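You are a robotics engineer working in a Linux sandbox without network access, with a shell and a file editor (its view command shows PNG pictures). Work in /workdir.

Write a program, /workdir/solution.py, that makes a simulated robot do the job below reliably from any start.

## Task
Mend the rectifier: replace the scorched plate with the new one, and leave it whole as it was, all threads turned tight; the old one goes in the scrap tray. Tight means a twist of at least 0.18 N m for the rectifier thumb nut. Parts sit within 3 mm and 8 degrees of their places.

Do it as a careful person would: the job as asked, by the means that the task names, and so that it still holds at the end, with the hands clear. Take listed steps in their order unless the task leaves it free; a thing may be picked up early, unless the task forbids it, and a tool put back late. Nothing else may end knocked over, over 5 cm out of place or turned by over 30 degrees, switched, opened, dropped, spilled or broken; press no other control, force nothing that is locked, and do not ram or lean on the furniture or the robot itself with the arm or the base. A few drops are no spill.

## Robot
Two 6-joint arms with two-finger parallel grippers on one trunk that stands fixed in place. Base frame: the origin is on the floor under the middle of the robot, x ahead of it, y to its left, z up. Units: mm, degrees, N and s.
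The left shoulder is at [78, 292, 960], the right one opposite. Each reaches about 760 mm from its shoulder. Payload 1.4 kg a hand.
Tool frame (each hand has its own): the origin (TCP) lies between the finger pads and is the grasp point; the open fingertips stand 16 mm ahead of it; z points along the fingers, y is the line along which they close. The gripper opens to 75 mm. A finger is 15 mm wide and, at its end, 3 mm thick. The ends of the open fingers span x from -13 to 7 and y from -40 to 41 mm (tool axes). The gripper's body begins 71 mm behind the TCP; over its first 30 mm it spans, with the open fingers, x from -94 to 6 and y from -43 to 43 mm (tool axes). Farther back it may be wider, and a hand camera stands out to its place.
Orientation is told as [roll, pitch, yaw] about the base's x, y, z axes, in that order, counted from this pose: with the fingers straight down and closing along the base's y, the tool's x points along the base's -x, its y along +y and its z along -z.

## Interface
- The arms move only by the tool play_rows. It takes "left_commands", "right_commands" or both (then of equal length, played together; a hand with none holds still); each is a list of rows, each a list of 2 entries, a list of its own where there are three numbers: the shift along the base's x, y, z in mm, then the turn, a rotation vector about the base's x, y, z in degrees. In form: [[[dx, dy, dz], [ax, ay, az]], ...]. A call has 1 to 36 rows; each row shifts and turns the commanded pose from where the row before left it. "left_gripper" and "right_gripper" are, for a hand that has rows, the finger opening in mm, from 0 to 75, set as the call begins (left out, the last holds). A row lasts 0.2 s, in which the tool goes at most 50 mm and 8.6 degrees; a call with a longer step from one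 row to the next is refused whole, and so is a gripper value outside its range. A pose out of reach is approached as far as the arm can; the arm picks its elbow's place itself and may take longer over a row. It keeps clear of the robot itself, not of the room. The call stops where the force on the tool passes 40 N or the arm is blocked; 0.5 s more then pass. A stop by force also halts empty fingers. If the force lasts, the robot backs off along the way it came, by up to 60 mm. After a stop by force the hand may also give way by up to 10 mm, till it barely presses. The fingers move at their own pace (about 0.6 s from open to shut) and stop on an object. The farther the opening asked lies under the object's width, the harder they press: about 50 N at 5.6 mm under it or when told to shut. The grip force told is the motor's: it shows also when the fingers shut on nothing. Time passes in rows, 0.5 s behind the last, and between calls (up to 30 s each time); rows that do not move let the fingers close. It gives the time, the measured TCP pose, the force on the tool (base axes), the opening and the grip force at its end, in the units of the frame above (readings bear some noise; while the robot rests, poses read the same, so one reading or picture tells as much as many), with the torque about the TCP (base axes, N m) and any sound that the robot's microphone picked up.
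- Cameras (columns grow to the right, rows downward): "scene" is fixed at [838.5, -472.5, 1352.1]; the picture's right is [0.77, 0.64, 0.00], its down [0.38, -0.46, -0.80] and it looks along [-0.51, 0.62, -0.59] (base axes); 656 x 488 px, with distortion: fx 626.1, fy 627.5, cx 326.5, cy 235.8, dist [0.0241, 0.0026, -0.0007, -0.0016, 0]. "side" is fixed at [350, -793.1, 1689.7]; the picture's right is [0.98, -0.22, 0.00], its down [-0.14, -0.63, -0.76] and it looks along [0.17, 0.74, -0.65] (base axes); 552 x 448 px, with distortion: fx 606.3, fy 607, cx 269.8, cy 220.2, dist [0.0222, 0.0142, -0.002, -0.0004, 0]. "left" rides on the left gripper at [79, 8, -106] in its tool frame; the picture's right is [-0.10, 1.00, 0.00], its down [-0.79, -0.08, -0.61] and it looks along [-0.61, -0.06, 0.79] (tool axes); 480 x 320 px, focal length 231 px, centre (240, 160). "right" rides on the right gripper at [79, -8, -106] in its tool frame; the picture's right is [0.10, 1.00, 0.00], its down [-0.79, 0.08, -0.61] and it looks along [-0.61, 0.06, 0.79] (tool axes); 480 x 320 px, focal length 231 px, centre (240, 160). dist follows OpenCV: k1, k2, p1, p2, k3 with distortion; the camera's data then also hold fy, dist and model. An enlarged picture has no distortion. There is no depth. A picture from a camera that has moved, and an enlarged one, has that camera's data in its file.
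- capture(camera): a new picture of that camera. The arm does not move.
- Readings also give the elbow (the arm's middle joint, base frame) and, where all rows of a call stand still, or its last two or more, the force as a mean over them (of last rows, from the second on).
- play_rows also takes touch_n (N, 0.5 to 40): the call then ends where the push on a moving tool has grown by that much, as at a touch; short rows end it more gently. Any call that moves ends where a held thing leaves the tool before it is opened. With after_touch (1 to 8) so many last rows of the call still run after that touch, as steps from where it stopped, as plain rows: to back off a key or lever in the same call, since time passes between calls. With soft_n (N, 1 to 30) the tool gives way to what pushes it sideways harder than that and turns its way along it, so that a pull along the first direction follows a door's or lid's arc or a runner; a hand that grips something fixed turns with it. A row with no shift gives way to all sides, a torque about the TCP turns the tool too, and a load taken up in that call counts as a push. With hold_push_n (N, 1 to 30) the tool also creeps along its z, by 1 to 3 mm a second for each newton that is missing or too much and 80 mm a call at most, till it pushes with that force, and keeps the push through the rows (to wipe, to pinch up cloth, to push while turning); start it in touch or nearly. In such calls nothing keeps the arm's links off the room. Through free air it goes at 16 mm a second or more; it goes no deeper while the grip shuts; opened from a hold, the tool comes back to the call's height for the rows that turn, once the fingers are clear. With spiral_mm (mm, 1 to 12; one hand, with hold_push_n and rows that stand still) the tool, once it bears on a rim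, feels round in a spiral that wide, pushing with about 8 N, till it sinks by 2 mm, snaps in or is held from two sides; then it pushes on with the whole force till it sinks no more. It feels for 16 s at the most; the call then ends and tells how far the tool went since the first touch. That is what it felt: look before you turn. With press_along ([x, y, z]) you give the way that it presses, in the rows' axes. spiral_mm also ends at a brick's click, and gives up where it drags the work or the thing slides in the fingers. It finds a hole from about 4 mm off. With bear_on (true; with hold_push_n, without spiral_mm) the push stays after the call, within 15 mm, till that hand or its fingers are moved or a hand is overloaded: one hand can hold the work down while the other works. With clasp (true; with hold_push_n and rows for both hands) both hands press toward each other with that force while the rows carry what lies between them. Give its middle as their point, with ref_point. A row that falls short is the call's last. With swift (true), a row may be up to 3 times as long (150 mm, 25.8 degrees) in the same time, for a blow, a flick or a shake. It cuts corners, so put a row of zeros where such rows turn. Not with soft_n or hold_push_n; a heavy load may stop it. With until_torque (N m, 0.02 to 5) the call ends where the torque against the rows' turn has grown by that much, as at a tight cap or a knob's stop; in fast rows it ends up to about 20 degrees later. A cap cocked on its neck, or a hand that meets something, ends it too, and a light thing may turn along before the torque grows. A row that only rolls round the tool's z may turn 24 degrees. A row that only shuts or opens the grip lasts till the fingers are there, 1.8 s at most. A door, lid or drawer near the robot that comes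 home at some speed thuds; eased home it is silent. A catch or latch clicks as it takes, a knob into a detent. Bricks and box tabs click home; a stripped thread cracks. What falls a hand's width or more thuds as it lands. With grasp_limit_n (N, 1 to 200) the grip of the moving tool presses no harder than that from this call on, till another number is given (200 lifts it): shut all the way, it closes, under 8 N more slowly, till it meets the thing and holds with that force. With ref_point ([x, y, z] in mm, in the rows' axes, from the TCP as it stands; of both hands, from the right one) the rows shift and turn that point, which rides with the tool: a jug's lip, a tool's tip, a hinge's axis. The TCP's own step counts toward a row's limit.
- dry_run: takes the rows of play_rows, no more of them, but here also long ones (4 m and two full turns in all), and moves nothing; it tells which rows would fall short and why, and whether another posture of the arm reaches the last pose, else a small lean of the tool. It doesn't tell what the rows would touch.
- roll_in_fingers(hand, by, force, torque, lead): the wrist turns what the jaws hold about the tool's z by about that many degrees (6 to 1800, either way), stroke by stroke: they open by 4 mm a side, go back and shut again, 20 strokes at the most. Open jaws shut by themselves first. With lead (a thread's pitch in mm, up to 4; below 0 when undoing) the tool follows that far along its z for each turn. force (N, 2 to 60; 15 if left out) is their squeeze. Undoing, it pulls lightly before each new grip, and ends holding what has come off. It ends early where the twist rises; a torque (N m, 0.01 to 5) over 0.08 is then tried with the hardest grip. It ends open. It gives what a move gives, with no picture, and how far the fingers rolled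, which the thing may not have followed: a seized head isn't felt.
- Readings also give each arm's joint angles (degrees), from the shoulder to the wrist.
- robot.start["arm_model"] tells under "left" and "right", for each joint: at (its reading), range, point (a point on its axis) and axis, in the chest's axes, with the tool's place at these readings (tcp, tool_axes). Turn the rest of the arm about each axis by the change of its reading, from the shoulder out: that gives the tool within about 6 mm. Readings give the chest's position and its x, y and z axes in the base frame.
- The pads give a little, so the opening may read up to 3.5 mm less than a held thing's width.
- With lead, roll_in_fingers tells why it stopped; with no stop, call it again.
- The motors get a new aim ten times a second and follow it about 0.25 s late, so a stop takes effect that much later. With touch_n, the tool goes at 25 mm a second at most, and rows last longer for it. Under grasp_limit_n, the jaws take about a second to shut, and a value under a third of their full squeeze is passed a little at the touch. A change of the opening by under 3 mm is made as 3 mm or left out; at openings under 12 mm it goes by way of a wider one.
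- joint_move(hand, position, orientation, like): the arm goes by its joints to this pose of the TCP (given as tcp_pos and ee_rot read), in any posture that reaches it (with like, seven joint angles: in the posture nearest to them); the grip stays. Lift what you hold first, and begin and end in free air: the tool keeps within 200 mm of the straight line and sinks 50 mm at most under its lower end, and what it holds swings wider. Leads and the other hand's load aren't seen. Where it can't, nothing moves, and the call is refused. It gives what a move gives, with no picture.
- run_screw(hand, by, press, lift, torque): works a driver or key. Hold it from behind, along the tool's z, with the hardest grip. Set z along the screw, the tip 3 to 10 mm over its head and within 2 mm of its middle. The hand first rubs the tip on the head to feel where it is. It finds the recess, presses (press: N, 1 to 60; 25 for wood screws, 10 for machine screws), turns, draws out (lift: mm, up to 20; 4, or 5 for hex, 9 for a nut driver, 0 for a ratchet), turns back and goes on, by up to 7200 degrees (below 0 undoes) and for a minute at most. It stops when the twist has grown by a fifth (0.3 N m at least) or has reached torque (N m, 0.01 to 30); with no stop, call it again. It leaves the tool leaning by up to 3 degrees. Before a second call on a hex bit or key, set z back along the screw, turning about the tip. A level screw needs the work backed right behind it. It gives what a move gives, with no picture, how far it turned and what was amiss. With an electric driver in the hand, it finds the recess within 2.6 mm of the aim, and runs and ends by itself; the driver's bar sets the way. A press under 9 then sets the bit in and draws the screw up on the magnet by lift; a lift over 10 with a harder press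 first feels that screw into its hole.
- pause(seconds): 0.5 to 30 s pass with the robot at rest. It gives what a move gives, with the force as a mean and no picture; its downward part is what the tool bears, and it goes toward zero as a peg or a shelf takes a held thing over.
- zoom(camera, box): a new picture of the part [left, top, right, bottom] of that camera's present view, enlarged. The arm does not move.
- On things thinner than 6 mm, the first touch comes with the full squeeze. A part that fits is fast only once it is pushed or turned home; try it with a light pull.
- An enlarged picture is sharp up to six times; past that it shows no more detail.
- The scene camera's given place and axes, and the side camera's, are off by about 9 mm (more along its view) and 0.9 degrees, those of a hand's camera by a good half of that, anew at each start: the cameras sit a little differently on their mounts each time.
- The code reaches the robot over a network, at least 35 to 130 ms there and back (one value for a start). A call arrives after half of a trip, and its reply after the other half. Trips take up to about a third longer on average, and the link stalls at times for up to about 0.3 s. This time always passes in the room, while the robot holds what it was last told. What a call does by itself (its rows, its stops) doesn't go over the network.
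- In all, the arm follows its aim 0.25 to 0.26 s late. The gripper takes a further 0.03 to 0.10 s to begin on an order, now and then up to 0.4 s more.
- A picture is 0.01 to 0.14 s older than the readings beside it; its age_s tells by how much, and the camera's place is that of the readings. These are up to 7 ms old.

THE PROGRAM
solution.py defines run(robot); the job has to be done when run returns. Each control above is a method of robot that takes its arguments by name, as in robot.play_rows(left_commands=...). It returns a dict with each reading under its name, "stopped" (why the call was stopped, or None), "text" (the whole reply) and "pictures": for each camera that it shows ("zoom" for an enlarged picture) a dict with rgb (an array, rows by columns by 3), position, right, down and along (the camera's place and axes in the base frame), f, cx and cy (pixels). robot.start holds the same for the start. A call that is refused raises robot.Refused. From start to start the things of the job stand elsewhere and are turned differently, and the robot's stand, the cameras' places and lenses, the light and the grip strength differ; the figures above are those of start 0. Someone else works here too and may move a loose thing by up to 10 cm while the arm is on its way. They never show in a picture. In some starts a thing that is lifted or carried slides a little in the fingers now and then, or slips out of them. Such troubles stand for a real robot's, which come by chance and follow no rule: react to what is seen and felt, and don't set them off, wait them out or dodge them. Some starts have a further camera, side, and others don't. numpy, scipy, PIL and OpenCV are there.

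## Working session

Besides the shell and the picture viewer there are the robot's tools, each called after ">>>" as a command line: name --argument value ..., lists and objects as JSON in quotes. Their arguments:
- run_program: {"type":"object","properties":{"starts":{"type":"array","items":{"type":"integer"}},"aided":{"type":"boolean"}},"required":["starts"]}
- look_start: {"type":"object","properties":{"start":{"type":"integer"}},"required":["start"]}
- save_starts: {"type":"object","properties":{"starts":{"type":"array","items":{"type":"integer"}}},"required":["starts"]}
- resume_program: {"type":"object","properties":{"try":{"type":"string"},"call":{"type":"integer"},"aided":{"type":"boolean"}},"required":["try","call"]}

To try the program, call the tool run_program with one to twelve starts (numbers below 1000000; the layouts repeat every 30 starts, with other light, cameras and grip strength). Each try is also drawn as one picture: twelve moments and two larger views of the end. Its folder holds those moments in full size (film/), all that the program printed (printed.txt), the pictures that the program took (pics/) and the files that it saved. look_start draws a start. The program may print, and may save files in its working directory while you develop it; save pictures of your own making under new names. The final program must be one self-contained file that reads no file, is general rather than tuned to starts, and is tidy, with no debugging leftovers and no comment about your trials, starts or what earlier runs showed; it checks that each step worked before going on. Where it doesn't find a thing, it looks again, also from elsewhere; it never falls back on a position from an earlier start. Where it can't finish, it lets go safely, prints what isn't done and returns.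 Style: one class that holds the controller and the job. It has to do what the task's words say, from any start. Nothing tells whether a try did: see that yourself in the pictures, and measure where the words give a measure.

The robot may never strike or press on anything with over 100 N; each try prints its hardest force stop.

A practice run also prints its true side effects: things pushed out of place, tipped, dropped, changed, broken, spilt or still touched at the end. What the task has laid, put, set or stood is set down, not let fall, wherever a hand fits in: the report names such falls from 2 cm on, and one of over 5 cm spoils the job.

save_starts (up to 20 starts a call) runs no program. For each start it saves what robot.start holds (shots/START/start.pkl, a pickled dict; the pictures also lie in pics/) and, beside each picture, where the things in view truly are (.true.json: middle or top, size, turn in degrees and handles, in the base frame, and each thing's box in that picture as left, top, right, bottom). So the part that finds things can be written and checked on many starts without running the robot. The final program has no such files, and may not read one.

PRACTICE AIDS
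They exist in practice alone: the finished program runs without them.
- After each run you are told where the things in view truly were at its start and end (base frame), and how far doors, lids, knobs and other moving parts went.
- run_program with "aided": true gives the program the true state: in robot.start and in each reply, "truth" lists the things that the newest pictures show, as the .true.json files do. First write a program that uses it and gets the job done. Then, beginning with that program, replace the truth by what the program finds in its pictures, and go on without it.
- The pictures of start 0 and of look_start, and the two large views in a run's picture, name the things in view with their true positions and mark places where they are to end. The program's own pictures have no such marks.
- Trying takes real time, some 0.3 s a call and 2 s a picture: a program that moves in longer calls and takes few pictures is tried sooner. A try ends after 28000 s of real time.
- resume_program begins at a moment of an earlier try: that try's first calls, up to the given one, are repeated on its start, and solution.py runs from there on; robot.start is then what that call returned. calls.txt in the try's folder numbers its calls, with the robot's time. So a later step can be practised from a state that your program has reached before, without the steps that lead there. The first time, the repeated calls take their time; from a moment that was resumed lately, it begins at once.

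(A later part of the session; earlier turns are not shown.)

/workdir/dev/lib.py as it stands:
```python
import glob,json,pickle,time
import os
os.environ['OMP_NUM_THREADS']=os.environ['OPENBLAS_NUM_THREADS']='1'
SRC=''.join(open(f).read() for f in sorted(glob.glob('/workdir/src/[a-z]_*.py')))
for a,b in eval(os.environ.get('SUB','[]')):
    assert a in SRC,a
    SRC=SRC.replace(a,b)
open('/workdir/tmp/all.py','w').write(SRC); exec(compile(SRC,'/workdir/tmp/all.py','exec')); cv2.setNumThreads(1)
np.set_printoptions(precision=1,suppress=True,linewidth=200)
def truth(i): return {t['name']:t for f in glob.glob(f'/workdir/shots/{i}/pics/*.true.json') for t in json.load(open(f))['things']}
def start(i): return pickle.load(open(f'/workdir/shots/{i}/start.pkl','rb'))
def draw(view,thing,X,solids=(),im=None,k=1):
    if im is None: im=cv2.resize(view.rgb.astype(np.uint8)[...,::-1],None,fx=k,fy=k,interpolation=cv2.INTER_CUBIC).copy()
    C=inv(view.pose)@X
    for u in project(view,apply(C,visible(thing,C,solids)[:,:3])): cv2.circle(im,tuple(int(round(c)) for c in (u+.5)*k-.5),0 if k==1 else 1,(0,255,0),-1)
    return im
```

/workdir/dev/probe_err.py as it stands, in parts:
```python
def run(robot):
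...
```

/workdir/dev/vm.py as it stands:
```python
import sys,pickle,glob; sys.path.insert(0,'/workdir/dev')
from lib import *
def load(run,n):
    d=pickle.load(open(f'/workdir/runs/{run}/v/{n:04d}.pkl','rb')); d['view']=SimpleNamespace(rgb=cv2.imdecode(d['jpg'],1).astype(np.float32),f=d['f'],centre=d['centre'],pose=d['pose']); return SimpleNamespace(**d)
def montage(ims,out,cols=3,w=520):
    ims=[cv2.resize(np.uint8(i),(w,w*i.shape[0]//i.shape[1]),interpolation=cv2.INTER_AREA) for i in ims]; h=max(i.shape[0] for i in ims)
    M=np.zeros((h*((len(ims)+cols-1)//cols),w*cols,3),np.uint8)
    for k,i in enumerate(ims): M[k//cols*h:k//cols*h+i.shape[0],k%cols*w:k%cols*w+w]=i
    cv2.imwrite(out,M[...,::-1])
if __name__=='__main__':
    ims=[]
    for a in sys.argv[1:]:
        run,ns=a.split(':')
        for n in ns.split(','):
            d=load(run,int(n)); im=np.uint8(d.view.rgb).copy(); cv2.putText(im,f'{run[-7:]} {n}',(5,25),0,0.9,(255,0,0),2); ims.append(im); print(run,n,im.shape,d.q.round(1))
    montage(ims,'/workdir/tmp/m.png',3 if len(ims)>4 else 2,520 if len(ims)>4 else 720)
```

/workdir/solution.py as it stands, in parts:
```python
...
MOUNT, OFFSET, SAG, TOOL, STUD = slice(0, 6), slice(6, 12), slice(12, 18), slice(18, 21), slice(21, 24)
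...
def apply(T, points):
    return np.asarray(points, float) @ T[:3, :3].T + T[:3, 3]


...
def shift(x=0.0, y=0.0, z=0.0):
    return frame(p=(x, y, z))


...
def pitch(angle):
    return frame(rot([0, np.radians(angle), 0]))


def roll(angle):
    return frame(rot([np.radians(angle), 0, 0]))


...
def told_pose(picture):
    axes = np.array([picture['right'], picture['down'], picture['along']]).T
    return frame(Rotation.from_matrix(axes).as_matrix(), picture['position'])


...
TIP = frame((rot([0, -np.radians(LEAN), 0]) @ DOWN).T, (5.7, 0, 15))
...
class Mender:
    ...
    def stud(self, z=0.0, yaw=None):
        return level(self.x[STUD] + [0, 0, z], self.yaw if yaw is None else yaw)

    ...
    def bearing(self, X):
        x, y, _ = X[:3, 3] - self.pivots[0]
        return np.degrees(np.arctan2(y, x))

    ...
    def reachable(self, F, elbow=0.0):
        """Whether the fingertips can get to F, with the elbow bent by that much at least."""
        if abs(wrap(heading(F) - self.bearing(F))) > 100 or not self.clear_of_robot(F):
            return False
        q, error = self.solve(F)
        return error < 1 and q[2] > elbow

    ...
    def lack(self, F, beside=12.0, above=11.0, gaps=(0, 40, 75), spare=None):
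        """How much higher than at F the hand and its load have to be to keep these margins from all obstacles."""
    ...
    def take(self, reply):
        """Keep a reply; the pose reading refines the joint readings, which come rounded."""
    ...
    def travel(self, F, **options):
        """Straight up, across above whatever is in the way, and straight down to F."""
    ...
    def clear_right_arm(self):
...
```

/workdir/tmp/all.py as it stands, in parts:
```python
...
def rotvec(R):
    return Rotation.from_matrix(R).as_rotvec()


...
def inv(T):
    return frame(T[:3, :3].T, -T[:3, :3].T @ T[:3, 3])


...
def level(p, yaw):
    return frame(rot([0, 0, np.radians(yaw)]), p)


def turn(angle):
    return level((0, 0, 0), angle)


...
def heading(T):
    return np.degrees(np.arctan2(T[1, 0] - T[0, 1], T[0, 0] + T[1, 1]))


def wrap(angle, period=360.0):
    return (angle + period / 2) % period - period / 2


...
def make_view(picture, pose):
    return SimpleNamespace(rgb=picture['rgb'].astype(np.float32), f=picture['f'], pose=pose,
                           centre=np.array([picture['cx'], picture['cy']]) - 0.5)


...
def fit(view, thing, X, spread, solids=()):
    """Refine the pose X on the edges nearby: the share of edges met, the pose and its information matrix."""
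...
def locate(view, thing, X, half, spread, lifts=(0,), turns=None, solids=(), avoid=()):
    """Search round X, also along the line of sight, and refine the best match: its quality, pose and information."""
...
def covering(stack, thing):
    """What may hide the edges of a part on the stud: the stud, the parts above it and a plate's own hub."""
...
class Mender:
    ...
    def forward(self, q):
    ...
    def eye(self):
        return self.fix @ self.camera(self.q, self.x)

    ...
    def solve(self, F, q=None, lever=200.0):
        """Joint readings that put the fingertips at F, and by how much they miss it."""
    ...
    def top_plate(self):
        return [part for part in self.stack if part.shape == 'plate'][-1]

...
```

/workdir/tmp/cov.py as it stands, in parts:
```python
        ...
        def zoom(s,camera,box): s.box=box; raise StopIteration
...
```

```bash
cd /workdir; cat > tmp/pe.py <<'E'
import sys,glob,os; sys.path.insert(0,'/workdir/dev')
from vm import *
def run_(run):
    i=int(run.split('start')[1])%30; s=start(i)
    class R: start=s
    m=Mender(R); pl=m.top_plate(); res=[]; prev=np.eye(4)
    for d in pickle.load(open(f'/workdir/runs/{run}/probe.pkl','rb')):
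        c=d['stud']; view=make_view(dict(rgb=cv2.imdecode(d['png'],1),f=d['f'],cx=d['cx'],cy=d['cy']),d['pose']); P=level((c[0],c[1],828),-45)
        best=None
        for guess in (prev,np.eye(4)):
            view.pose=d['pose']@guess
            q,X,H=locate(view,pl,P,70,(20,20,.15),np.linspace(-30,30,7),solids=covering(m.stack,pl))
            q2,X2,H=fit(view,pl,X,(20,20,20,.2,.2,.1),covering(m.stack,pl))
            if best is None or q>best[0]: best=(q,inv(view.pose)@X2@turn(-90*round((heading(X2)+45)/90)))
            if q>0.85: break
        q,seen=best
        if q<0.75: print(d['tag'],'q',round(q,2),d['q']); continue
        C=P@inv(seen); prev=inv(d['pose'])@C
        Tread=m.forward(d['q'])[0]; Ttrue=Tread@inv(inv(Tread)@d['pose'])if 0 else C@inv(inv(Tread)@d['pose'])
        qt=d['q']+[0,-5,10,-5,0,0]
        for _ in range(30):
            T,J=m.forward(qt); e=np.r_[Ttrue[:3,3]-T[:3,3],rotvec(Ttrue[:3,:3]@T[:3,:3].T)]; qt=qt+np.clip(np.linalg.solve(J,e),-5,5)
        dq=qt-d['q']; lin=m.forward(d['q'])[1]@dq
        print(f"{d['tag']:9s}",d['q'][1:4],'dpos',(Ttrue-Tread)[:3,3],'drot',np.degrees(rotvec(Ttrue[:3,:3]@Tread[:3,:3].T)),'dq',dq,'lin',lin[:3],f'q={q:.2f}')
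        res.append((d['tag'],d['q'],qt))
    pickle.dump(res,open(f'/workdir/tmp/pe_{i}.pkl','wb'))
for r in sys.argv[1:]: run_(r)
E
python tmp/pe.py 036_start22 > tmp/o22.txt & python tmp/pe.py 036_start12 > tmp/o12.txt; wait; cat tmp/o22.txt tmp/o12.txt
```

```text
start     [23.3 82.5 54.9] dpos [ 2.  -7.3  8.2] drot [ 0.4 -6.  -0.3] dq [ 1.6 -4.8  5.9 -6.9  1.9  0.7] lin [ 2.7 -7.3  7.8] q=0.90
start+5   [23.3 82.4 54.9] dpos [ 2.2 -7.1  9. ] drot [ 0.3 -5.8 -0.3] dq [ 1.6 -4.6  5.4 -6.4  1.8  0.6] lin [ 2.8 -7.1  8.5] q=0.92
e75 q 0.54 [10.5 31.  75.2 46.  90.   0.2]
e75+2 q 0.53 [10.5 31.  75.1 46.  90.   0.2]
e75+8 q 0.51 [10.5 31.  75.1 46.  90.   0.2]
e62 q 0.64 [10.5 38.  62.1 56.9 90.1  0.1]
e62+2 q 0.63 [10.5 38.  62.1 56.9 90.1  0.1]
e62+8 q 0.64 [10.5 38.  62.1 56.9 90.1  0.1]
e52       [43.3 52.1 65.8] dpos [-0.8 -9.5  4.5] drot [ 0.6 -6.1 -0.1] dq [  1.8  -7.2  12.1 -10.8   2.3   0.9] lin [ 1.8 -9.9  4.9] q=0.89
e52+2     [43.3 52.1 65.8] dpos [-0.3 -9.2  4.8] drot [ 0.4 -5.8 -0.2] dq [  1.7  -6.8  11.3 -10.1   2.    0.8] lin [ 2.  -9.6  5.1] q=0.89
e52+8     [43.3 52.  65.8] dpos [-0.1 -9.4  5. ] drot [ 0.5 -5.6 -0.3] dq [ 1.7 -6.6 10.9 -9.8  2.   0.8] lin [ 2.  -9.7  5.2] q=0.89
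e44       [47.9 42.5 72.1] dpos [-1.8 -9.4  3.3] drot [ 0.5 -5.8 -0.4] dq [  1.7  -8.5  15.  -12.1   2.    0.7] lin [  2.  -10.2   4.5] q=0.86
e44+2     [47.8 42.6 72.1] dpos [-1.8 -9.7  3.4] drot [ 0.6 -5.8 -0.3] dq [  1.8  -8.4  14.7 -11.8   2.2   0.8] lin [  2.  -10.4   4.5] q=0.87
e44+8     [47.9 42.6 72.1] dpos [-1.7 -9.5  3.3] drot [ 0.5 -5.8 -0.3] dq [  1.8  -8.5  14.9 -12.    2.1   0.8] lin [  2.1 -10.2   4.4] q=0.88
e38       [51.5 35.5 76.9] dpos [-5.1 -8.8  0.3] drot [ 0.5 -6.  -0.3] dq [  1.8 -11.3  20.8 -15.2   2.1   0.8] lin [  2.2 -10.2   3.2] q=0.91
e38+2     [51.6 35.3 77. ] dpos [-5.  -8.8  0.4] drot [ 0.5 -5.9 -0.3] dq [  1.8 -11.2  20.5 -15.    2.1   0.8] lin [  2.  -10.2   3.3] q=0.91
e38+8     [51.6 35.4 77. ] dpos [-5.3 -9.2  0.3] drot [ 0.7 -6.1 -0.3] dq [  1.9 -11.4  21.  -15.3   2.3   0.9] lin [  2.1 -10.7   3.3] q=0.92
e33       [55.2 30.  81.1] dpos [-7.6 -8.4  0.1] drot [ 0.5 -6.6 -0.3] dq [  1.8 -14.5  26.7 -18.6   2.2   0.9] lin [  4.4 -10.8   5.3] q=0.93
e33+2     [54.  33.4 79.8] dpos [-9.8 -7.6 -3.4] drot [ 0.7 -5.9 -0.4] dq [  1.8 -13.3  25.1 -17.4   2.1   0.8] lin [ 0.7 -9.8  1.1] q=0.92
e33+8     [54.  33.3 79.8] dpos [-10.1  -7.7  -3.5] drot [ 0.6 -6.2 -0.4] dq [  1.8 -13.8  26.  -18.1   2.2   0.8] lin [  1.2 -10.    1.3] q=0.91
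e28       [60.9 23.3 86.8] dpos [  5.5 -11.   24.6] drot [ -0.7 -12.5  -0.4] dq [  1.8 -19.8  31.5 -24.1   2.    0.8] lin [ 23.5 -14.1  29.4] q=0.90
e28+2     [59.2 23.8 85.3] dpos [-23.6  -4.8 -10.7] drot [ 0.7 -5.8 -0.5] dq [  1.8 -20.6  40.1 -25.    2.1   0.8] lin [  3.5 -10.5   2. ] q=0.91
e28+8     [59.1 23.9 85.3] dpos [-24.   -4.8 -11. ] drot [ 0.7 -6.  -0.4] dq [  1.8 -20.8  40.5 -25.3   2.2   0.9] lin [  3.6 -10.7   2. ] q=0.91
e24       [60.4 20.9 86.6] dpos [-25.7  -4.7  -9.5] drot [ 0.5 -6.6 -0.6] dq [  1.8 -23.4  44.9 -27.9   2.    0.7] lin [  8.3 -11.7   6.9] q=0.91
e24+2     [60.2 21.8 86.5] dpos [-29.3  -3.8 -14. ] drot [ 0.7 -5.8 -0.6] dq [  1.8 -23.1  45.2 -27.7   2.1   0.8] lin [  5.  -11.1   2.3] q=0.90
e24+8     [60.2 21.9 86.5] dpos [-28.7  -3.4 -16.4] drot [ 0.7 -6.3 -0.5] dq [  1.8 -23.4  46.3 -29.    2.2   0.7] lin [  7.5 -10.9   0.4] q=0.90
back      [20.2 86.6 45.8] dpos [ 13.9 -77.7 -28.8] drot [ 2.1  4.8 -0.8] dq [  9.9  13.6 -14.7   6.6   4.5   8. ] lin [ 23.6 -73.9 -23.4] q=0.94
back+0.5 q 0.42 [10.4 20.  86.8 45.5 89.9  0. ]
back+1 q 0.58 [10.4 20.5 86.9 46.3 89.9  0. ]
back+2    [20.4 86.5 46.2] dpos [ 1.3 -9.2 12. ] drot [ 0.3 -6.  -0.2] dq [ 1.9 -4.6  5.3 -6.5  2.1  0.7] lin [ 2.1 -9.2 11.6] q=0.93
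back+4    [20.5 86.4 46.2] dpos [ 1.4 -9.  12.2] drot [ 0.3 -6.  -0.3] dq [ 1.8 -4.6  5.2 -6.4  2.   0.6] lin [ 2.1 -9.1 11.8] q=0.93
back+8    [20.6 86.2 46.2] dpos [ 1.4 -9.1 12.5] drot [ 0.3 -6.  -0.3] dq [ 1.8 -4.6  5.1 -6.3  2.   0.6] lin [ 2.2 -9.2 12. ] q=0.92
back+16   [20.6 86.  46.3] dpos [ 1.5 -9.  12.5] drot [ 0.3 -5.9 -0.2] dq [ 1.8 -4.5  5.  -6.2  2.   0.7] lin [ 2.3 -9.  12. ] q=0.92
start     [30.4 71.5 58.5] dpos [11.4 -6.1 -8.5] drot [3.  0.6 0.7] dq [ 0.8  5.8 -7.4  3.7  2.6  0.7] lin [12.2 -6.4 -7.6] q=0.91
start+5   [30.4 71.5 58.5] dpos [11.4 -5.9 -8.8] drot [2.9 0.6 0.7] dq [ 0.8  5.6 -7.   3.4  2.5  0.7] lin [12.2 -6.1 -8. ] q=0.91
e75 q 0.55 [30.5 32.1 74.6 39.  90.  -0.1]
e75+2 q 0.59 [30.5 32.1 74.7 39.  90.  -0.1]
e75+8 q 0.57 [30.5 32.1 74.7 39.  90.  -0.1]
e62 q 0.67 [30.5 39.  61.6 50.2 90.1  0.1]
e62+2 q 0.73 [30.5 39.  61.6 50.4 90.1  0.1]
e62+8 q 0.73 [30.5 39.1 61.5 50.4 90.1  0.1]
e52       [44.5 50.9 59.6] dpos [10.7 -5.9 -9.9] drot [ 2.  -0.3  0.6] dq [ 0.6  5.5 -7.6  2.9  2.1  0.3] lin [11.7 -6.3 -9.2] q=0.90
e52+2     [44.5 50.9 59.6] dpos [ 10.9  -6.  -10. ] drot [ 2.  -0.2  0.6] dq [ 0.6  5.7 -8.1  3.2  2.1  0.3] lin [11.9 -6.5 -9.2] q=0.90
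e52+8     [44.5 50.9 59.6] dpos [ 11.   -6.6 -10. ] drot [ 2.3 -0.1  0.8] dq [ 0.7  6.2 -9.   3.9  2.4  0.5] lin [12.3 -7.2 -9.1] q=0.89
e44       [48.7 42.3 66.1] dpos [ 10.   -5.9 -12.2] drot [ 1.9 -0.2  0.5] dq [ 0.6  6.2 -8.6  3.3  2.   0.3] lin [ 11.2  -6.5 -11.3] q=0.93
e44+2     [48.7 42.2 66.4] dpos [11.  -6.8 -9.9] drot [ 2.2 -0.   0.5] dq [  0.7   8.8 -14.3   6.7   2.2   0.4] lin [14.2 -8.5 -7.8] q=0.93
e44+8     [48.7 42.1 66.4] dpos [ 10.7  -6.3 -10.4] drot [ 1.9 -0.3  0.5] dq [  0.6   6.8 -10.4   4.2   2.1   0.3] lin [12.4 -7.2 -9.2] q=0.92
e38       [51.1 38.2 69.1] dpos [ 10.4  -6.  -11.3] drot [ 2.1 -0.3  0.6] dq [  0.7   8.3 -13.2   5.8   2.2   0.5] lin [13.1 -7.5 -9.5] q=0.93
e38+2     [51.1 38.2 69.1] dpos [ 10.2  -5.8 -11.4] drot [ 1.9 -0.4  0.5] dq [  0.6   7.2 -10.9   4.4   2.1   0.4] lin [ 12.1  -6.8 -10.1] q=0.93
e38+8     [51.1 38.2 69.1] dpos [ 10.2  -5.8 -11.4] drot [ 1.9 -0.3  0.5] dq [  0.6   7.5 -11.6   4.8   2.1   0.3] lin [ 12.4  -6.9 -10. ] q=0.92
e33       [53.2 34.  72. ] dpos [ 10.5  -5.7 -11.3] drot [ 1.9 -0.2  0.5] dq [  0.5  12.1 -20.3   9.9   2.    0.4] lin [ 14.1  -7.7 -11.9] q=0.93
e33+2     [53.3 33.9 72.1] dpos [ 10.4  -6.1 -10.9] drot [ 2.  -0.3  0.6] dq [  0.6  13.3 -20.   11.2   2.2   0.5] lin [  8.3  -4.6 -24.6] q=0.93
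e33+8     [53.3 33.8 72.1] dpos [ 10.3  -6.1 -10.9] drot [ 2.  -0.3  0.5] dq [  0.7  13.3 -20.   11.1   2.2   0.5] lin [  8.5  -4.9 -24. ] q=0.93
e28       [57.8 27.7 76.9] dpos [11.9 -7.  -7.8] drot [ 1.7 -0.9  0.4] dq [  0.6  12.8 -10.   12.2   2.1   0.5] lin [-24.   14.4 -69.5] q=0.93
e28+2     [57.8 28.3 76.5] dpos [  9.9  -5.1 -12.6] drot [ 2.1 -0.   0.4] dq [  0.5  12.1 -10.   11.1   2.    0.3] lin [-19.6  12.5 -63.2] q=0.93
e28+8     [57.7 28.3 76.5] dpos [  9.9  -5.6 -12.5] drot [2.3 0.1 0.5] dq [  0.6  13.6 -10.   12.9   2.2   0.5] lin [-27.1  16.4 -76.8] q=0.93
e24       [59.7 19.9 80.3] dpos [  9.3  -6.3 -12.2] drot [ 2.  -0.6  0.4] dq [  0.8  15.  -10.   15.    2.3   0.4] lin [-34.9  20.  -94.2] q=0.92
e24+2     [59.8 19.8 80.6] dpos [  9.9  -6.4 -12.4] drot [ 2.4 -0.1  0.5] dq [  0.8  15.  -10.   15.    2.4   0.5] lin [-34.8  20.3 -93.8] q=0.92
e24+8     [59.8 20.4 80.7] dpos [ 11.6 -12.3 -15.6] drot [5.  0.7 1. ] dq [  1.8  15.  -10.   15.    4.5   1.5] lin [-37.2  17.2 -92.8] q=0.92
back      [29.8 73.1 52.8] dpos [11.  -6.7 -9.1] drot [2.4 0.3 0.6] dq [ 0.8  4.9 -5.9  2.4  2.3  0.5] lin [11.6 -6.9 -8.5] q=0.93
back+0.5  [29.9 73.  52.8] dpos [10.9 -6.8 -9. ] drot [2.4 0.3 0.6] dq [ 0.8  4.9 -5.9  2.5  2.4  0.5] lin [11.5 -6.9 -8.4] q=0.91
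back+1    [29.9 73.  52.8] dpos [10.9 -7.2 -9.4] drot [2.5 0.2 0.6] dq [ 0.9  5.  -5.9  2.4  2.5  0.6] lin [11.5 -7.3 -8.8] q=0.91
back+2    [29.9 73.  52.8] dpos [11.2 -7.4 -9. ] drot [2.7 0.4 0.7] dq [ 0.9  5.3 -6.7  3.   2.5  0.6] lin [11.9 -7.6 -8.2] q=0.92
back+4    [29.9 73.  52.8] dpos [10.9 -7.2 -9. ] drot [2.6 0.3 0.6] dq [ 0.9  5.1 -6.2  2.7  2.5  0.5] lin [11.6 -7.3 -8.3] q=0.92
back+8    [29.9 72.9 52.8] dpos [11.5 -7.4 -8.7] drot [2.7 0.6 0.7] dq [ 0.9  5.7 -7.3  3.6  2.5  0.6] lin [12.3 -7.7 -7.8] q=0.92
back+16   [29.9 72.9 52.7] dpos [11.  -7.5 -8.8] drot [2.7 0.4 0.7] dq [ 1.   5.3 -6.6  3.   2.6  0.7] lin [11.7 -7.7 -8.1] q=0.92
```

```bash
cd /workdir; cat > dev/probe_cal.py <<'E'
import pickle
def run(robot):
    m=Mender(robot); m.clear_right_arm(); m.x[:]=0
    T={t['name']:t for t in robot.start['truth']}
    c=T['rectifier thumb nut']['centre']; m.x[STUD]=[c[0],c[1],740]; m.yaw=-45; out=[]; rng=np.random.default_rng(1)
    def shot(name,X):
        p=apply(inv(m.eye()),X[:3,3]); h=int(np.clip(62*m.focal/p[2],26,160))//2*2; size=np.array([1.5*h,h])
        mid=np.clip([240,160]+m.focal*p[:2]/p[2],size,[480,320]-size).round()
        r=robot.zoom(camera='left',box=[int(u) for u in np.r_[mid-size,mid+size]]); p=r['pictures']['zoom']
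        out.append(dict(tag=name,q=m.q.copy(),aim=m.aim.copy(),png=cv2.imencode('.png',p['rgb'])[1],f=p['f'],cx=p['cx'],cy=p['cy'],pose=told_pose(p),X=X,truth=r.get('truth')))
    def visit(name,X,n,zs,backs,span):
        poses=[]
        while len(poses)<n:
            yaw=m.bearing(X)+rng.uniform(-span,span)
            F=level(np.r_[X[:2,3],740+rng.uniform(*zs)],yaw)@shift(-rng.uniform(*backs),rng.uniform(-30,30))@pitch(rng.uniform(-12,8))@roll(rng.uniform(-8,8))
            uv=apply(inv(F@inv(TIP)@m.mount),X[:3,3]); uv=m.focal*uv[:2]/uv[2]
            if abs(uv[0])<120 and -75<uv[1]<50 and m.reachable(F,43) and m.lack(F,30,25)<=0: poses.append(F)
        for F in sorted(poses,key=heading):
            try: m.travel(F)
            except RuntimeError as e: print('!!',e)
            m.take(robot.pause(seconds=0.5)); shot(name,X)
    visit('stack',m.stud(88),18,(168,210),(10,130),75)
    if 'new plate' in T:
        p=T['new plate']; visit('new',level(np.array(p['centre'])-[0,0,4],p['yaw']),10,(55,120),(0,90),55)
    m.travel(m.stud(200,m.bearing(m.stud()))@shift(-100))
    pickle.dump(out,open('probe.pkl','wb')); print('='*1300)
E
cat src/[a-z]_*.py dev/probe_cal.py > solution.py; python -c "import ast;ast.parse(open('solution.py').read())"
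```

```text
(no output)
```

>>> run_program --starts '[7,10,15,20,24,28,22,13,4]' --aided true

```text
start 7: the program ran to its end; ended at 118 s after 86 calls; force stops 0; side effects: none; picture: runs/037_start7/film.png
truly, at the start (base frame, mm): black lug middle [503.0, 164.0, 776.0], turned -45.0 degrees; rectifier plate middle [513.0, 173.0, 784.0], turned -45.0 degrees; rectifier plate middle [513.0, 173.0, 800.0], turned -45.0 degrees; new plate middle [403.0, 276.0, 760.0], turned -45.0 degrees; rectifier plate middle [513.0, 173.0, 832.0], turned -45.0 degrees; red lug middle [503.0, 164.0, 840.0], turned -45.0 degrees; stack insulator middle [513.0, 173.0, 848.0], turned -45.0 degrees; pressure ring middle [513.0, 173.0, 856.0], turned -45.0 degrees; rectifier thumb nut middle [513.0, 173.0, 867.0], turned -45.0 degrees; scorched plate middle [513.0, 173.0, 816.0], turned -45.0 degrees; scrap top [632.0, 92.0, 744.0], turned -32.0 degrees; plate rest middle [403.0, 276.0, 751.0], turned -45.0 degrees; vacuum tube middle [442.0, 421.0, 785.0], turned -45.0 degrees; vacuum tube middle [477.0, 385.0, 787.0], turned -45.0 degrees; vacuum tube middle [513.0, 350.0, 789.0], turned -45.0 degrees; vacuum tube middle [548.0, 315.0, 785.0], turned -45.0 degrees
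truly, at the end (base frame, mm): black lug middle [503.0, 164.0, 776.0], turned -45.0 degrees; rectifier plate middle [513.0, 173.0, 784.0], turned -45.0 degrees; rectifier plate middle [513.0, 173.0, 800.0], turned -45.0 degrees; new plate middle [403.0, 276.0, 760.0], turned -45.0 degrees; rectifier plate middle [513.0, 173.0, 832.0], turned -45.0 degrees; red lug middle [503.0, 164.0, 840.0], turned -45.0 degrees; stack insulator middle [513.0, 173.0, 848.0], turned -45.0 degrees; pressure ring middle [513.0, 173.0, 856.0], turned -45.0 degrees; rectifier thumb nut middle [513.0, 173.0, 867.0], turned -45.0 degrees; scorched plate middle [513.0, 173.0, 816.0], turned -45.0 degrees; scrap top [632.0, 92.0, 744.0], turned -32.0 degrees; plate rest middle [403.0, 276.0, 751.0], turned -45.0 degrees; rectifier block middle [513.0, 173.0, 809.0], turned -45.0 degrees; vacuum tube middle [513.0, 350.0, 789.0], turned -45.0 degrees; vacuum tube middle [548.0, 315.0, 785.0], turned -45.0 degrees; vacuum tube middle [583.0, 279.0, 787.0], turned -45.0 degrees
====================================================================================================================================================================================================================================================================================================================================================================================================================================================================================================================================================================================================================================================================================================================================================================================================================================================================================================================================================================================================================================================================================================================================================================================================================================================================================================================================================

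start 10: the program ran to its end; ended at 116 s after 86 calls; force stops 0; side effects: none; picture: runs/037_start10/film.png
truly, at the start (base frame, mm): black lug middle [468.0, 58.0, 776.0], turned -45.0 degrees; rectifier plate middle [477.0, 67.0, 784.0], turned -45.0 degrees; rectifier plate middle [477.0, 67.0, 800.0], turned -45.0 degrees; new plate middle [368.0, 170.0, 760.0], turned -45.0 degrees; rectifier plate middle [477.0, 67.0, 832.0], turned -45.0 degrees; red lug middle [468.0, 58.0, 840.0], turned -45.0 degrees; stack insulator middle [477.0, 67.0, 848.0], turned -45.0 degrees; pressure ring middle [477.0, 67.0, 856.0], turned -45.0 degrees; rectifier thumb nut middle [477.0, 67.0, 867.0], turned -45.0 degrees; scorched plate middle [477.0, 67.0, 816.0], turned -45.0 degrees; scrap top [578.0, -48.0, 744.0], turned -8.0 degrees; plate rest middle [368.0, 170.0, 751.0], turned -45.0 degrees; vacuum tube middle [442.0, 279.0, 787.0], turned -45.0 degrees; vacuum tube middle [406.0, 315.0, 785.0], turned -45.0 degrees; vacuum tube middle [477.0, 244.0, 789.0], turned -45.0 degrees; vacuum tube middle [513.0, 209.0, 785.0], turned -45.0 degrees
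truly, at the end (base frame, mm): black lug middle [468.0, 58.0, 776.0], turned -45.0 degrees; rectifier plate middle [477.0, 67.0, 784.0], turned -45.0 degrees; rectifier plate middle [477.0, 67.0, 800.0], turned -45.0 degrees; new plate middle [368.0, 170.0, 760.0], turned -45.0 degrees; rectifier plate middle [477.0, 67.0, 832.0], turned -45.0 degrees; red lug middle [468.0, 58.0, 840.0], turned -45.0 degrees; stack insulator middle [477.0, 67.0, 848.0], turned -45.0 degrees; pressure ring middle [477.0, 67.0, 856.0], turned -45.0 degrees; rectifier thumb nut middle [477.0, 67.0, 867.0], turned -45.0 degrees; scorched plate middle [477.0, 67.0, 816.0], turned -45.0 degrees; scrap top [578.0, -48.0, 744.0], turned -8.0 degrees; plate rest middle [368.0, 170.0, 751.0], turned -45.0 degrees; vacuum tube middle [477.0, 244.0, 789.0], turned -45.0 degrees; rectifier block middle [477.0, 67.0, 809.0], turned -45.0 degrees; vacuum tube middle [513.0, 209.0, 785.0], turned -45.0 degrees; vacuum tube middle [442.0, 279.0, 787.0], turned -45.0 degrees
====================================================================================================================================================================================================================================================================================================================================================================================================================================================================================================================================================================================================================================================================================================================================================================================================================================================================================================================================================================================================================================================================================================================================================================================================================================================================================================================================================

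start 15: the program ran to its end; ended at 113 s after 86 calls; force stops 0; side effects: none; picture: runs/037_start15/film.png
truly, at the start (base frame, mm): black lug middle [538.0, 199.0, 776.0], turned -45.0 degrees; rectifier plate middle [548.0, 209.0, 784.0], turned -45.0 degrees; plate spacer middle [548.0, 209.0, 792.0], turned -45.0 degrees; rectifier plate middle [548.0, 209.0, 800.0], turned -45.0 degrees; plate spacer middle [548.0, 209.0, 808.0], turned -45.0 degrees; new plate middle [438.0, 311.0, 760.0], turned -45.0 degrees; plate spacer middle [548.0, 209.0, 824.0], turned -45.0 degrees; rectifier plate middle [548.0, 209.0, 832.0], turned -45.0 degrees; red lug middle [538.0, 199.0, 840.0], turned -45.0 degrees; stack insulator middle [548.0, 209.0, 848.0], turned -45.0 degrees; pressure ring middle [548.0, 209.0, 856.0], turned -45.0 degrees; rectifier thumb nut middle [548.0, 209.0, 867.0], turned -45.0 degrees; scorched plate middle [548.0, 209.0, 816.0], turned -45.0 degrees; scrap top [688.0, 120.0, 744.0], turned -34.0 degrees; plate rest middle [438.0, 311.0, 751.0], turned -45.0 degrees; vacuum tube middle [477.0, 456.0, 785.0], turned -45.0 degrees
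truly, at the end (base frame, mm): black lug middle [538.0, 199.0, 776.0], turned -45.0 degrees; rectifier plate middle [548.0, 209.0, 784.0], turned -45.0 degrees; plate spacer middle [548.0, 209.0, 792.0], turned -45.0 degrees; rectifier plate middle [548.0, 209.0, 800.0], turned -45.0 degrees; plate spacer middle [548.0, 209.0, 808.0], turned -45.0 degrees; new plate middle [438.0, 311.0, 760.0], turned -45.0 degrees; plate spacer middle [548.0, 209.0, 824.0], turned -45.0 degrees; rectifier plate middle [548.0, 209.0, 832.0], turned -45.0 degrees; red lug middle [538.0, 199.0, 840.0], turned -45.0 degrees; stack insulator middle [548.0, 209.0, 848.0], turned -45.0 degrees; pressure ring middle [548.0, 209.0, 856.0], turned -45.0 degrees; rectifier thumb nut middle [548.0, 209.0, 867.0], turned -45.0 degrees; scorched plate middle [548.0, 209.0, 816.0], turned -45.0 degrees; scrap top [688.0, 120.0, 744.0], turned -34.0 degrees; plate rest middle [438.0, 311.0, 751.0], turned -45.0 degrees; rectifier block middle [548.0, 209.0, 809.0], turned -45.0 degrees
====================================================================================================================================================================================================================================================================================================================================================================================================================================================================================================================================================================================================================================================================================================================================================================================================================================================================================================================================================================================================================================================================================================================================================================================================================================================================================================================================================

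start 20: the program ran to its end; ended at 112 s after 86 calls; force stops 0; side effects: none; picture: runs/037_start20/film.png
truly, at the start (base frame, mm): black lug middle [468.0, 199.0, 776.0], turned -45.0 degrees; rectifier plate middle [477.0, 209.0, 784.0], turned -45.0 degrees; plate spacer middle [477.0, 209.0, 792.0], turned -45.0 degrees; rectifier plate middle [477.0, 209.0, 800.0], turned -45.0 degrees; plate spacer middle [477.0, 209.0, 808.0], turned -45.0 degrees; new plate middle [368.0, 311.0, 760.0], turned -45.0 degrees; plate spacer middle [477.0, 209.0, 824.0], turned -45.0 degrees; rectifier plate middle [477.0, 209.0, 832.0], turned -45.0 degrees; red lug middle [468.0, 199.0, 840.0], turned -45.0 degrees; stack insulator middle [477.0, 209.0, 848.0], turned -45.0 degrees; pressure ring middle [477.0, 209.0, 856.0], turned -45.0 degrees; rectifier thumb nut middle [477.0, 209.0, 867.0], turned -45.0 degrees; scorched plate middle [477.0, 209.0, 816.0], turned -45.0 degrees; scrap top [589.0, 76.0, 744.0], turned -47.0 degrees; plate rest middle [368.0, 311.0, 751.0], turned -45.0 degrees; vacuum tube middle [442.0, 421.0, 787.0], turned -45.0 degrees
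truly, at the end (base frame, mm): black lug middle [468.0, 199.0, 776.0], turned -45.0 degrees; rectifier plate middle [477.0, 209.0, 784.0], turned -45.0 degrees; plate spacer middle [477.0, 209.0, 792.0], turned -45.0 degrees; rectifier plate middle [477.0, 209.0, 800.0], turned -45.0 degrees; plate spacer middle [477.0, 209.0, 808.0], turned -45.0 degrees; new plate middle [368.0, 311.0, 760.0], turned -45.0 degrees; plate spacer middle [477.0, 209.0, 824.0], turned -45.0 degrees; rectifier plate middle [477.0, 209.0, 832.0], turned -45.0 degrees; red lug middle [468.0, 199.0, 840.0], turned -45.0 degrees; stack insulator middle [477.0, 209.0, 848.0], turned -45.0 degrees; pressure ring middle [477.0, 209.0, 856.0], turned -45.0 degrees; rectifier thumb nut middle [477.0, 209.0, 867.0], turned -45.0 degrees; scorched plate middle [477.0, 209.0, 816.0], turned -45.0 degrees; scrap top [589.0, 76.0, 744.0], turned -47.0 degrees; rectifier block middle [477.0, 209.0, 809.0], turned -45.0 degrees; plate rest middle [368.0, 311.0, 751.0], turned -45.0 degrees
====================================================================================================================================================================================================================================================================================================================================================================================================================================================================================================================================================================================================================================================================================================================================================================================================================================================================================================================================================================================================================================================================================================================================================================================================================================================================================================================================================

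start 24: the program ran to its end; ended at 115 s after 86 calls; force stops 0; side effects: none; picture: runs/037_start24/film.png
truly, at the start (base frame, mm): black lug middle [432.0, 93.0, 776.0], turned -45.0 degrees; rectifier plate middle [442.0, 103.0, 784.0], turned -45.0 degrees; plate spacer middle [442.0, 103.0, 792.0], turned -45.0 degrees; rectifier plate middle [442.0, 103.0, 800.0], turned -45.0 degrees; plate spacer middle [442.0, 103.0, 808.0], turned -45.0 degrees; new plate middle [332.0, 205.0, 760.0], turned -45.0 degrees; plate spacer middle [442.0, 103.0, 824.0], turned -45.0 degrees; rectifier plate middle [442.0, 103.0, 832.0], turned -45.0 degrees; red lug middle [432.0, 93.0, 840.0], turned -45.0 degrees; stack insulator middle [442.0, 103.0, 848.0], turned -45.0 degrees; pressure ring middle [442.0, 103.0, 856.0], turned -45.0 degrees; rectifier thumb nut middle [442.0, 103.0, 867.0], turned -45.0 degrees; scorched plate middle [442.0, 103.0, 816.0], turned -45.0 degrees; scrap top [526.0, -47.0, 744.0], turned -44.0 degrees; vacuum tube middle [406.0, 315.0, 787.0], turned -45.0 degrees; vacuum tube middle [371.0, 350.0, 785.0], turned -45.0 degrees
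truly, at the end (base frame, mm): black lug middle [432.0, 93.0, 776.0], turned -45.0 degrees; rectifier plate middle [442.0, 103.0, 784.0], turned -45.0 degrees; rectifier plate middle [442.0, 103.0, 800.0], turned -45.0 degrees; new plate middle [332.0, 205.0, 760.0], turned -45.0 degrees; rectifier plate middle [442.0, 103.0, 832.0], turned -45.0 degrees; red lug middle [432.0, 93.0, 840.0], turned -45.0 degrees; stack insulator middle [442.0, 103.0, 848.0], turned -45.0 degrees; pressure ring middle [442.0, 103.0, 856.0], turned -45.0 degrees; rectifier thumb nut middle [442.0, 103.0, 867.0], turned -45.0 degrees; scorched plate middle [442.0, 103.0, 816.0], turned -45.0 degrees; scrap top [526.0, -47.0, 744.0], turned -44.0 degrees; plate rest middle [332.0, 205.0, 751.0], turned -45.0 degrees; rectifier block middle [442.0, 103.0, 809.0], turned -45.0 degrees; vacuum tube middle [442.0, 279.0, 789.0], turned -45.0 degrees; vacuum tube middle [477.0, 244.0, 785.0], turned -45.0 degrees; vacuum tube middle [513.0, 209.0, 787.0], turned -45.0 degrees
====================================================================================================================================================================================================================================================================================================================================================================================================================================================================================================================================================================================================================================================================================================================================================================================================================================================================================================================================================================================================================================================================================================================================================================================================================================================================================================================================================

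start 28: the program ran to its end; ended at 114 s after 86 calls; force stops 0; side effects: none; picture: runs/037_start28/film.png
truly, at the start (base frame, mm): black lug middle [468.0, 129.0, 776.0], turned -45.0 degrees; rectifier plate middle [477.0, 138.0, 784.0], turned -45.0 degrees; rectifier plate middle [477.0, 138.0, 800.0], turned -45.0 degrees; new plate middle [368.0, 241.0, 760.0], turned -45.0 degrees; rectifier plate middle [477.0, 138.0, 832.0], turned -45.0 degrees; red lug middle [468.0, 129.0, 840.0], turned -45.0 degrees; stack insulator middle [477.0, 138.0, 848.0], turned -45.0 degrees; pressure ring middle [477.0, 138.0, 856.0], turned -45.0 degrees; rectifier thumb nut middle [477.0, 138.0, 867.0], turned -45.0 degrees; scorched plate middle [477.0, 138.0, 816.0], turned -45.0 degrees; scrap top [572.0, -4.0, 744.0], turned -67.0 degrees; plate rest middle [368.0, 241.0, 751.0], turned -45.0 degrees; vacuum tube middle [442.0, 350.0, 787.0], turned -45.0 degrees; vacuum tube middle [477.0, 315.0, 789.0], turned -45.0 degrees; vacuum tube middle [406.0, 386.0, 785.0], turned -45.0 degrees; vacuum tube middle [513.0, 280.0, 785.0], turned -45.0 degrees
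truly, at the end (base frame, mm): black lug middle [468.0, 129.0, 776.0], turned -45.0 degrees; rectifier plate middle [477.0, 138.0, 784.0], turned -45.0 degrees; rectifier plate middle [477.0, 138.0, 800.0], turned -45.0 degrees; new plate middle [368.0, 241.0, 760.0], turned -45.0 degrees; rectifier plate middle [477.0, 138.0, 832.0], turned -45.0 degrees; red lug middle [468.0, 129.0, 840.0], turned -45.0 degrees; stack insulator middle [477.0, 138.0, 848.0], turned -45.0 degrees; pressure ring middle [477.0, 138.0, 856.0], turned -45.0 degrees; rectifier thumb nut middle [477.0, 138.0, 867.0], turned -45.0 degrees; scorched plate middle [477.0, 138.0, 816.0], turned -45.0 degrees; scrap top [572.0, -4.0, 744.0], turned -67.0 degrees; plate rest middle [368.0, 241.0, 751.0], turned -45.0 degrees; rectifier block middle [477.0, 138.0, 809.0], turned -45.0 degrees; vacuum tube middle [477.0, 315.0, 789.0], turned -45.0 degrees; vacuum tube middle [513.0, 280.0, 785.0], turned -45.0 degrees; vacuum tube middle [548.0, 244.0, 787.0], turned -45.0 degrees
====================================================================================================================================================================================================================================================================================================================================================================================================================================================================================================================================================================================================================================================================================================================================================================================================================================================================================================================================================================================================================================================================================================================================================================================================================================================================================================================================================

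start 22: the program ran to its end; ended at 118 s after 86 calls; force stops 0; side effects: none; picture: runs/037_start22/film.png
truly, at the start (base frame, mm): black lug middle [538.0, 199.0, 776.0], turned -45.0 degrees; rectifier plate middle [548.0, 209.0, 784.0], turned -45.0 degrees; plate spacer middle [548.0, 209.0, 792.0], turned -45.0 degrees; rectifier plate middle [548.0, 209.0, 800.0], turned -45.0 degrees; plate spacer middle [548.0, 209.0, 808.0], turned -45.0 degrees; new plate middle [438.0, 311.0, 760.0], turned -45.0 degrees; plate spacer middle [548.0, 209.0, 824.0], turned -45.0 degrees; rectifier plate middle [548.0, 209.0, 832.0], turned -45.0 degrees; red lug middle [538.0, 199.0, 840.0], turned -45.0 degrees; stack insulator middle [548.0, 209.0, 848.0], turned -45.0 degrees; pressure ring middle [548.0, 209.0, 856.0], turned -45.0 degrees; rectifier thumb nut middle [548.0, 209.0, 867.0], turned -45.0 degrees; scorched plate middle [548.0, 209.0, 816.0], turned -45.0 degrees; scrap top [611.0, 75.0, 744.0], turned -70.0 degrees; plate rest middle [438.0, 311.0, 751.0], turned -45.0 degrees; vacuum tube middle [477.0, 456.0, 785.0], turned -45.0 degrees
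truly, at the end (base frame, mm): black lug middle [538.0, 199.0, 776.0], turned -45.0 degrees; rectifier plate middle [548.0, 209.0, 784.0], turned -45.0 degrees; plate spacer middle [548.0, 209.0, 792.0], turned -45.0 degrees; rectifier plate middle [548.0, 209.0, 800.0], turned -45.0 degrees; plate spacer middle [548.0, 209.0, 808.0], turned -45.0 degrees; new plate middle [438.0, 311.0, 760.0], turned -45.0 degrees; plate spacer middle [548.0, 209.0, 824.0], turned -45.0 degrees; rectifier plate middle [548.0, 209.0, 832.0], turned -45.0 degrees; red lug middle [538.0, 199.0, 840.0], turned -45.0 degrees; stack insulator middle [548.0, 209.0, 848.0], turned -45.0 degrees; pressure ring middle [548.0, 209.0, 856.0], turned -45.0 degrees; rectifier thumb nut middle [548.0, 209.0, 867.0], turned -45.0 degrees; scorched plate middle [548.0, 209.0, 816.0], turned -45.0 degrees; scrap top [611.0, 75.0, 744.0], turned -70.0 degrees; rectifier block middle [548.0, 209.0, 809.0], turned -45.0 degrees; plate rest middle [438.0, 311.0, 751.0], turned -45.0 degrees
====================================================================================================================================================================================================================================================================================================================================================================================================================================================================================================================================================================================================================================================================================================================================================================================================================================================================================================================================================================================================================================================================================================================================================================================================================================================================================================================================================

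start 13: the program ran to its end; ended at 113 s after 86 calls; force stops 0; side effects: none; picture: runs/037_start13/film.png
truly, at the start (base frame, mm): black lug middle [468.0, 199.0, 776.0], turned -45.0 degrees; rectifier plate middle [477.0, 209.0, 784.0], turned -45.0 degrees; rectifier plate middle [477.0, 209.0, 800.0], turned -45.0 degrees; new plate middle [368.0, 311.0, 760.0], turned -45.0 degrees; rectifier plate middle [477.0, 209.0, 832.0], turned -45.0 degrees; red lug middle [468.0, 199.0, 840.0], turned -45.0 degrees; stack insulator middle [477.0, 209.0, 848.0], turned -45.0 degrees; pressure ring middle [477.0, 209.0, 856.0], turned -45.0 degrees; rectifier thumb nut middle [477.0, 209.0, 867.0], turned -45.0 degrees; scorched plate middle [477.0, 209.0, 816.0], turned -45.0 degrees; scrap top [593.0, 79.0, 744.0], turned -31.0 degrees; plate rest middle [368.0, 311.0, 751.0], turned -45.0 degrees; rectifier block middle [477.0, 209.0, 809.0], turned -45.0 degrees; vacuum tube middle [477.0, 385.0, 789.0], turned -45.0 degrees; vacuum tube middle [442.0, 421.0, 787.0], turned -45.0 degrees; vacuum tube middle [407.0, 456.0, 785.0], turned -45.0 degrees
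truly, at the end (base frame, mm): black lug middle [468.0, 199.0, 776.0], turned -45.0 degrees; rectifier plate middle [477.0, 209.0, 784.0], turned -45.0 degrees; rectifier plate middle [477.0, 209.0, 800.0], turned -45.0 degrees; new plate middle [368.0, 311.0, 760.0], turned -45.0 degrees; rectifier plate middle [477.0, 209.0, 832.0], turned -45.0 degrees; red lug middle [468.0, 199.0, 840.0], turned -45.0 degrees; stack insulator middle [477.0, 209.0, 848.0], turned -45.0 degrees; pressure ring middle [477.0, 209.0, 856.0], turned -45.0 degrees; rectifier thumb nut middle [477.0, 209.0, 867.0], turned -45.0 degrees; scorched plate middle [477.0, 209.0, 816.0], turned -45.0 degrees; scrap top [593.0, 79.0, 744.0], turned -31.0 degrees; rectifier block middle [477.0, 209.0, 809.0], turned -45.0 degrees; plate rest middle [368.0, 311.0, 751.0], turned -45.0 degrees; vacuum tube middle [513.0, 350.0, 785.0], turned -45.0 degrees; vacuum tube middle [477.0, 385.0, 789.0], turned -45.0 degrees; vacuum tube middle [548.0, 315.0, 787.0], turned -45.0 degrees
====================================================================================================================================================================================================================================================================================================================================================================================================================================================================================================================================================================================================================================================================================================================================================================================================================================================================================================================================================================================================================================================================================================================================================================================================================================================================================================================================================

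start 4: the program ran to its end; ended at 116 s after 86 calls; force stops 0; side effects: none; picture: runs/037_start4/film.png
truly, at the start (base frame, mm): black lug middle [503.0, 93.0, 776.0], turned -45.0 degrees; rectifier plate middle [513.0, 103.0, 784.0], turned -45.0 degrees; rectifier plate middle [513.0, 103.0, 800.0], turned -45.0 degrees; new plate middle [403.0, 205.0, 760.0], turned -45.0 degrees; rectifier plate middle [513.0, 103.0, 832.0], turned -45.0 degrees; red lug middle [503.0, 93.0, 840.0], turned -45.0 degrees; stack insulator middle [513.0, 103.0, 848.0], turned -45.0 degrees; pressure ring middle [513.0, 103.0, 856.0], turned -45.0 degrees; rectifier thumb nut middle [513.0, 103.0, 867.0], turned -45.0 degrees; scorched plate middle [513.0, 103.0, 816.0], turned -45.0 degrees; scrap top [566.0, -52.0, 744.0], turned -33.0 degrees; plate rest middle [403.0, 205.0, 751.0], turned -45.0 degrees; vacuum tube middle [477.0, 315.0, 787.0], turned -45.0 degrees; vacuum tube middle [442.0, 350.0, 785.0], turned -45.0 degrees; vacuum tube middle [513.0, 280.0, 789.0], turned -45.0 degrees; vacuum tube middle [548.0, 244.0, 785.0], turned -45.0 degrees
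truly, at the end (base frame, mm): black lug middle [503.0, 93.0, 776.0], turned -45.0 degrees; rectifier plate middle [513.0, 103.0, 784.0], turned -45.0 degrees; rectifier plate middle [513.0, 103.0, 800.0], turned -45.0 degrees; new plate middle [403.0, 205.0, 760.0], turned -45.0 degrees; rectifier plate middle [513.0, 103.0, 832.0], turned -45.0 degrees; red lug middle [503.0, 93.0, 840.0], turned -45.0 degrees; stack insulator middle [513.0, 103.0, 848.0], turned -45.0 degrees; pressure ring middle [513.0, 103.0, 856.0], turned -45.0 degrees; rectifier thumb nut middle [513.0, 103.0, 867.0], turned -45.0 degrees; scorched plate middle [513.0, 103.0, 816.0], turned -45.0 degrees; scrap top [566.0, -52.0, 744.0], turned -33.0 degrees; plate rest middle [403.0, 205.0, 751.0], turned -45.0 degrees; rectifier block middle [513.0, 103.0, 809.0], turned -45.0 degrees; vacuum tube middle [513.0, 280.0, 789.0], turned -45.0 degrees; vacuum tube middle [548.0, 244.0, 785.0], turned -45.0 degrees; vacuum tube middle [583.0, 209.0, 787.0], turned -45.0 degrees
====================================================================================================================================================================================================================================================================================================================================================================================================================================================================================================================================================================================================================================================================================================================================================================================================================================================================================================================================================================================================================================================================================================================================================================================================================================================================================================================================================
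```

```bash
cd /workdir
cat > tmp/pc.py <<'E'
import sys,glob,os; sys.path.insert(0,'/workdir/dev')
from vm import *
def run_(run):
    i=int(run.split('start')[1])%30; s=start(i)
    class R: start=s
    m=Mender(R); res=[]
    for d in pickle.load(open(f'/workdir/runs/{run}/probe.pkl','rb')):
        view=make_view(dict(rgb=cv2.imdecode(d['png'],1),f=d['f'],cx=d['cx'],cy=d['cy']),d['pose']); P=d['X']
        pl,sol=(m.top_plate(),covering(m.stack,m.top_plate())) if d['tag']=='stack' else (m.new,())
        q,X,H=locate(view,pl,P,45,(20,20,.15),np.linspace(-21,21,7),solids=sol)
        q2,X,H=fit(view,pl,X,(20,20,20,.2,.2,.2),sol)
        if q<0.75: print(i,d['tag'],'q',round(q,2)); continue
        k=-90*round(wrap(heading(X)-heading(P))/90); A=np.zeros((6,6)); A[:3,:3]=A[3:,3:]=turn(k)[:3,:3]
        res.append(dict(tag=d['tag'],q=d['q'],seen=inv(view.pose)@X@turn(k),H=A.T@H@A,X=P,mount=inv(m.forward(d['q'])[0])@d['pose']))
    pickle.dump(res,open(f'/workdir/tmp/cal_{i}.pkl','wb')); print(i,len(res))
for r in sys.argv[1:]: run_(r)
E
python tmp/pc.py 037_start{7,10,15,20,4} > tmp/o1.txt & python tmp/pc.py 037_start{24,28,22,13} > tmp/o2.txt; wait; cat tmp/o1.txt tmp/o2.txt | tr '\n' ';'
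```

```text
7 stack q 0.7;7 27;10 28;15 28;20 28;4 28;24 28;28 28;22 28;13 28;
```

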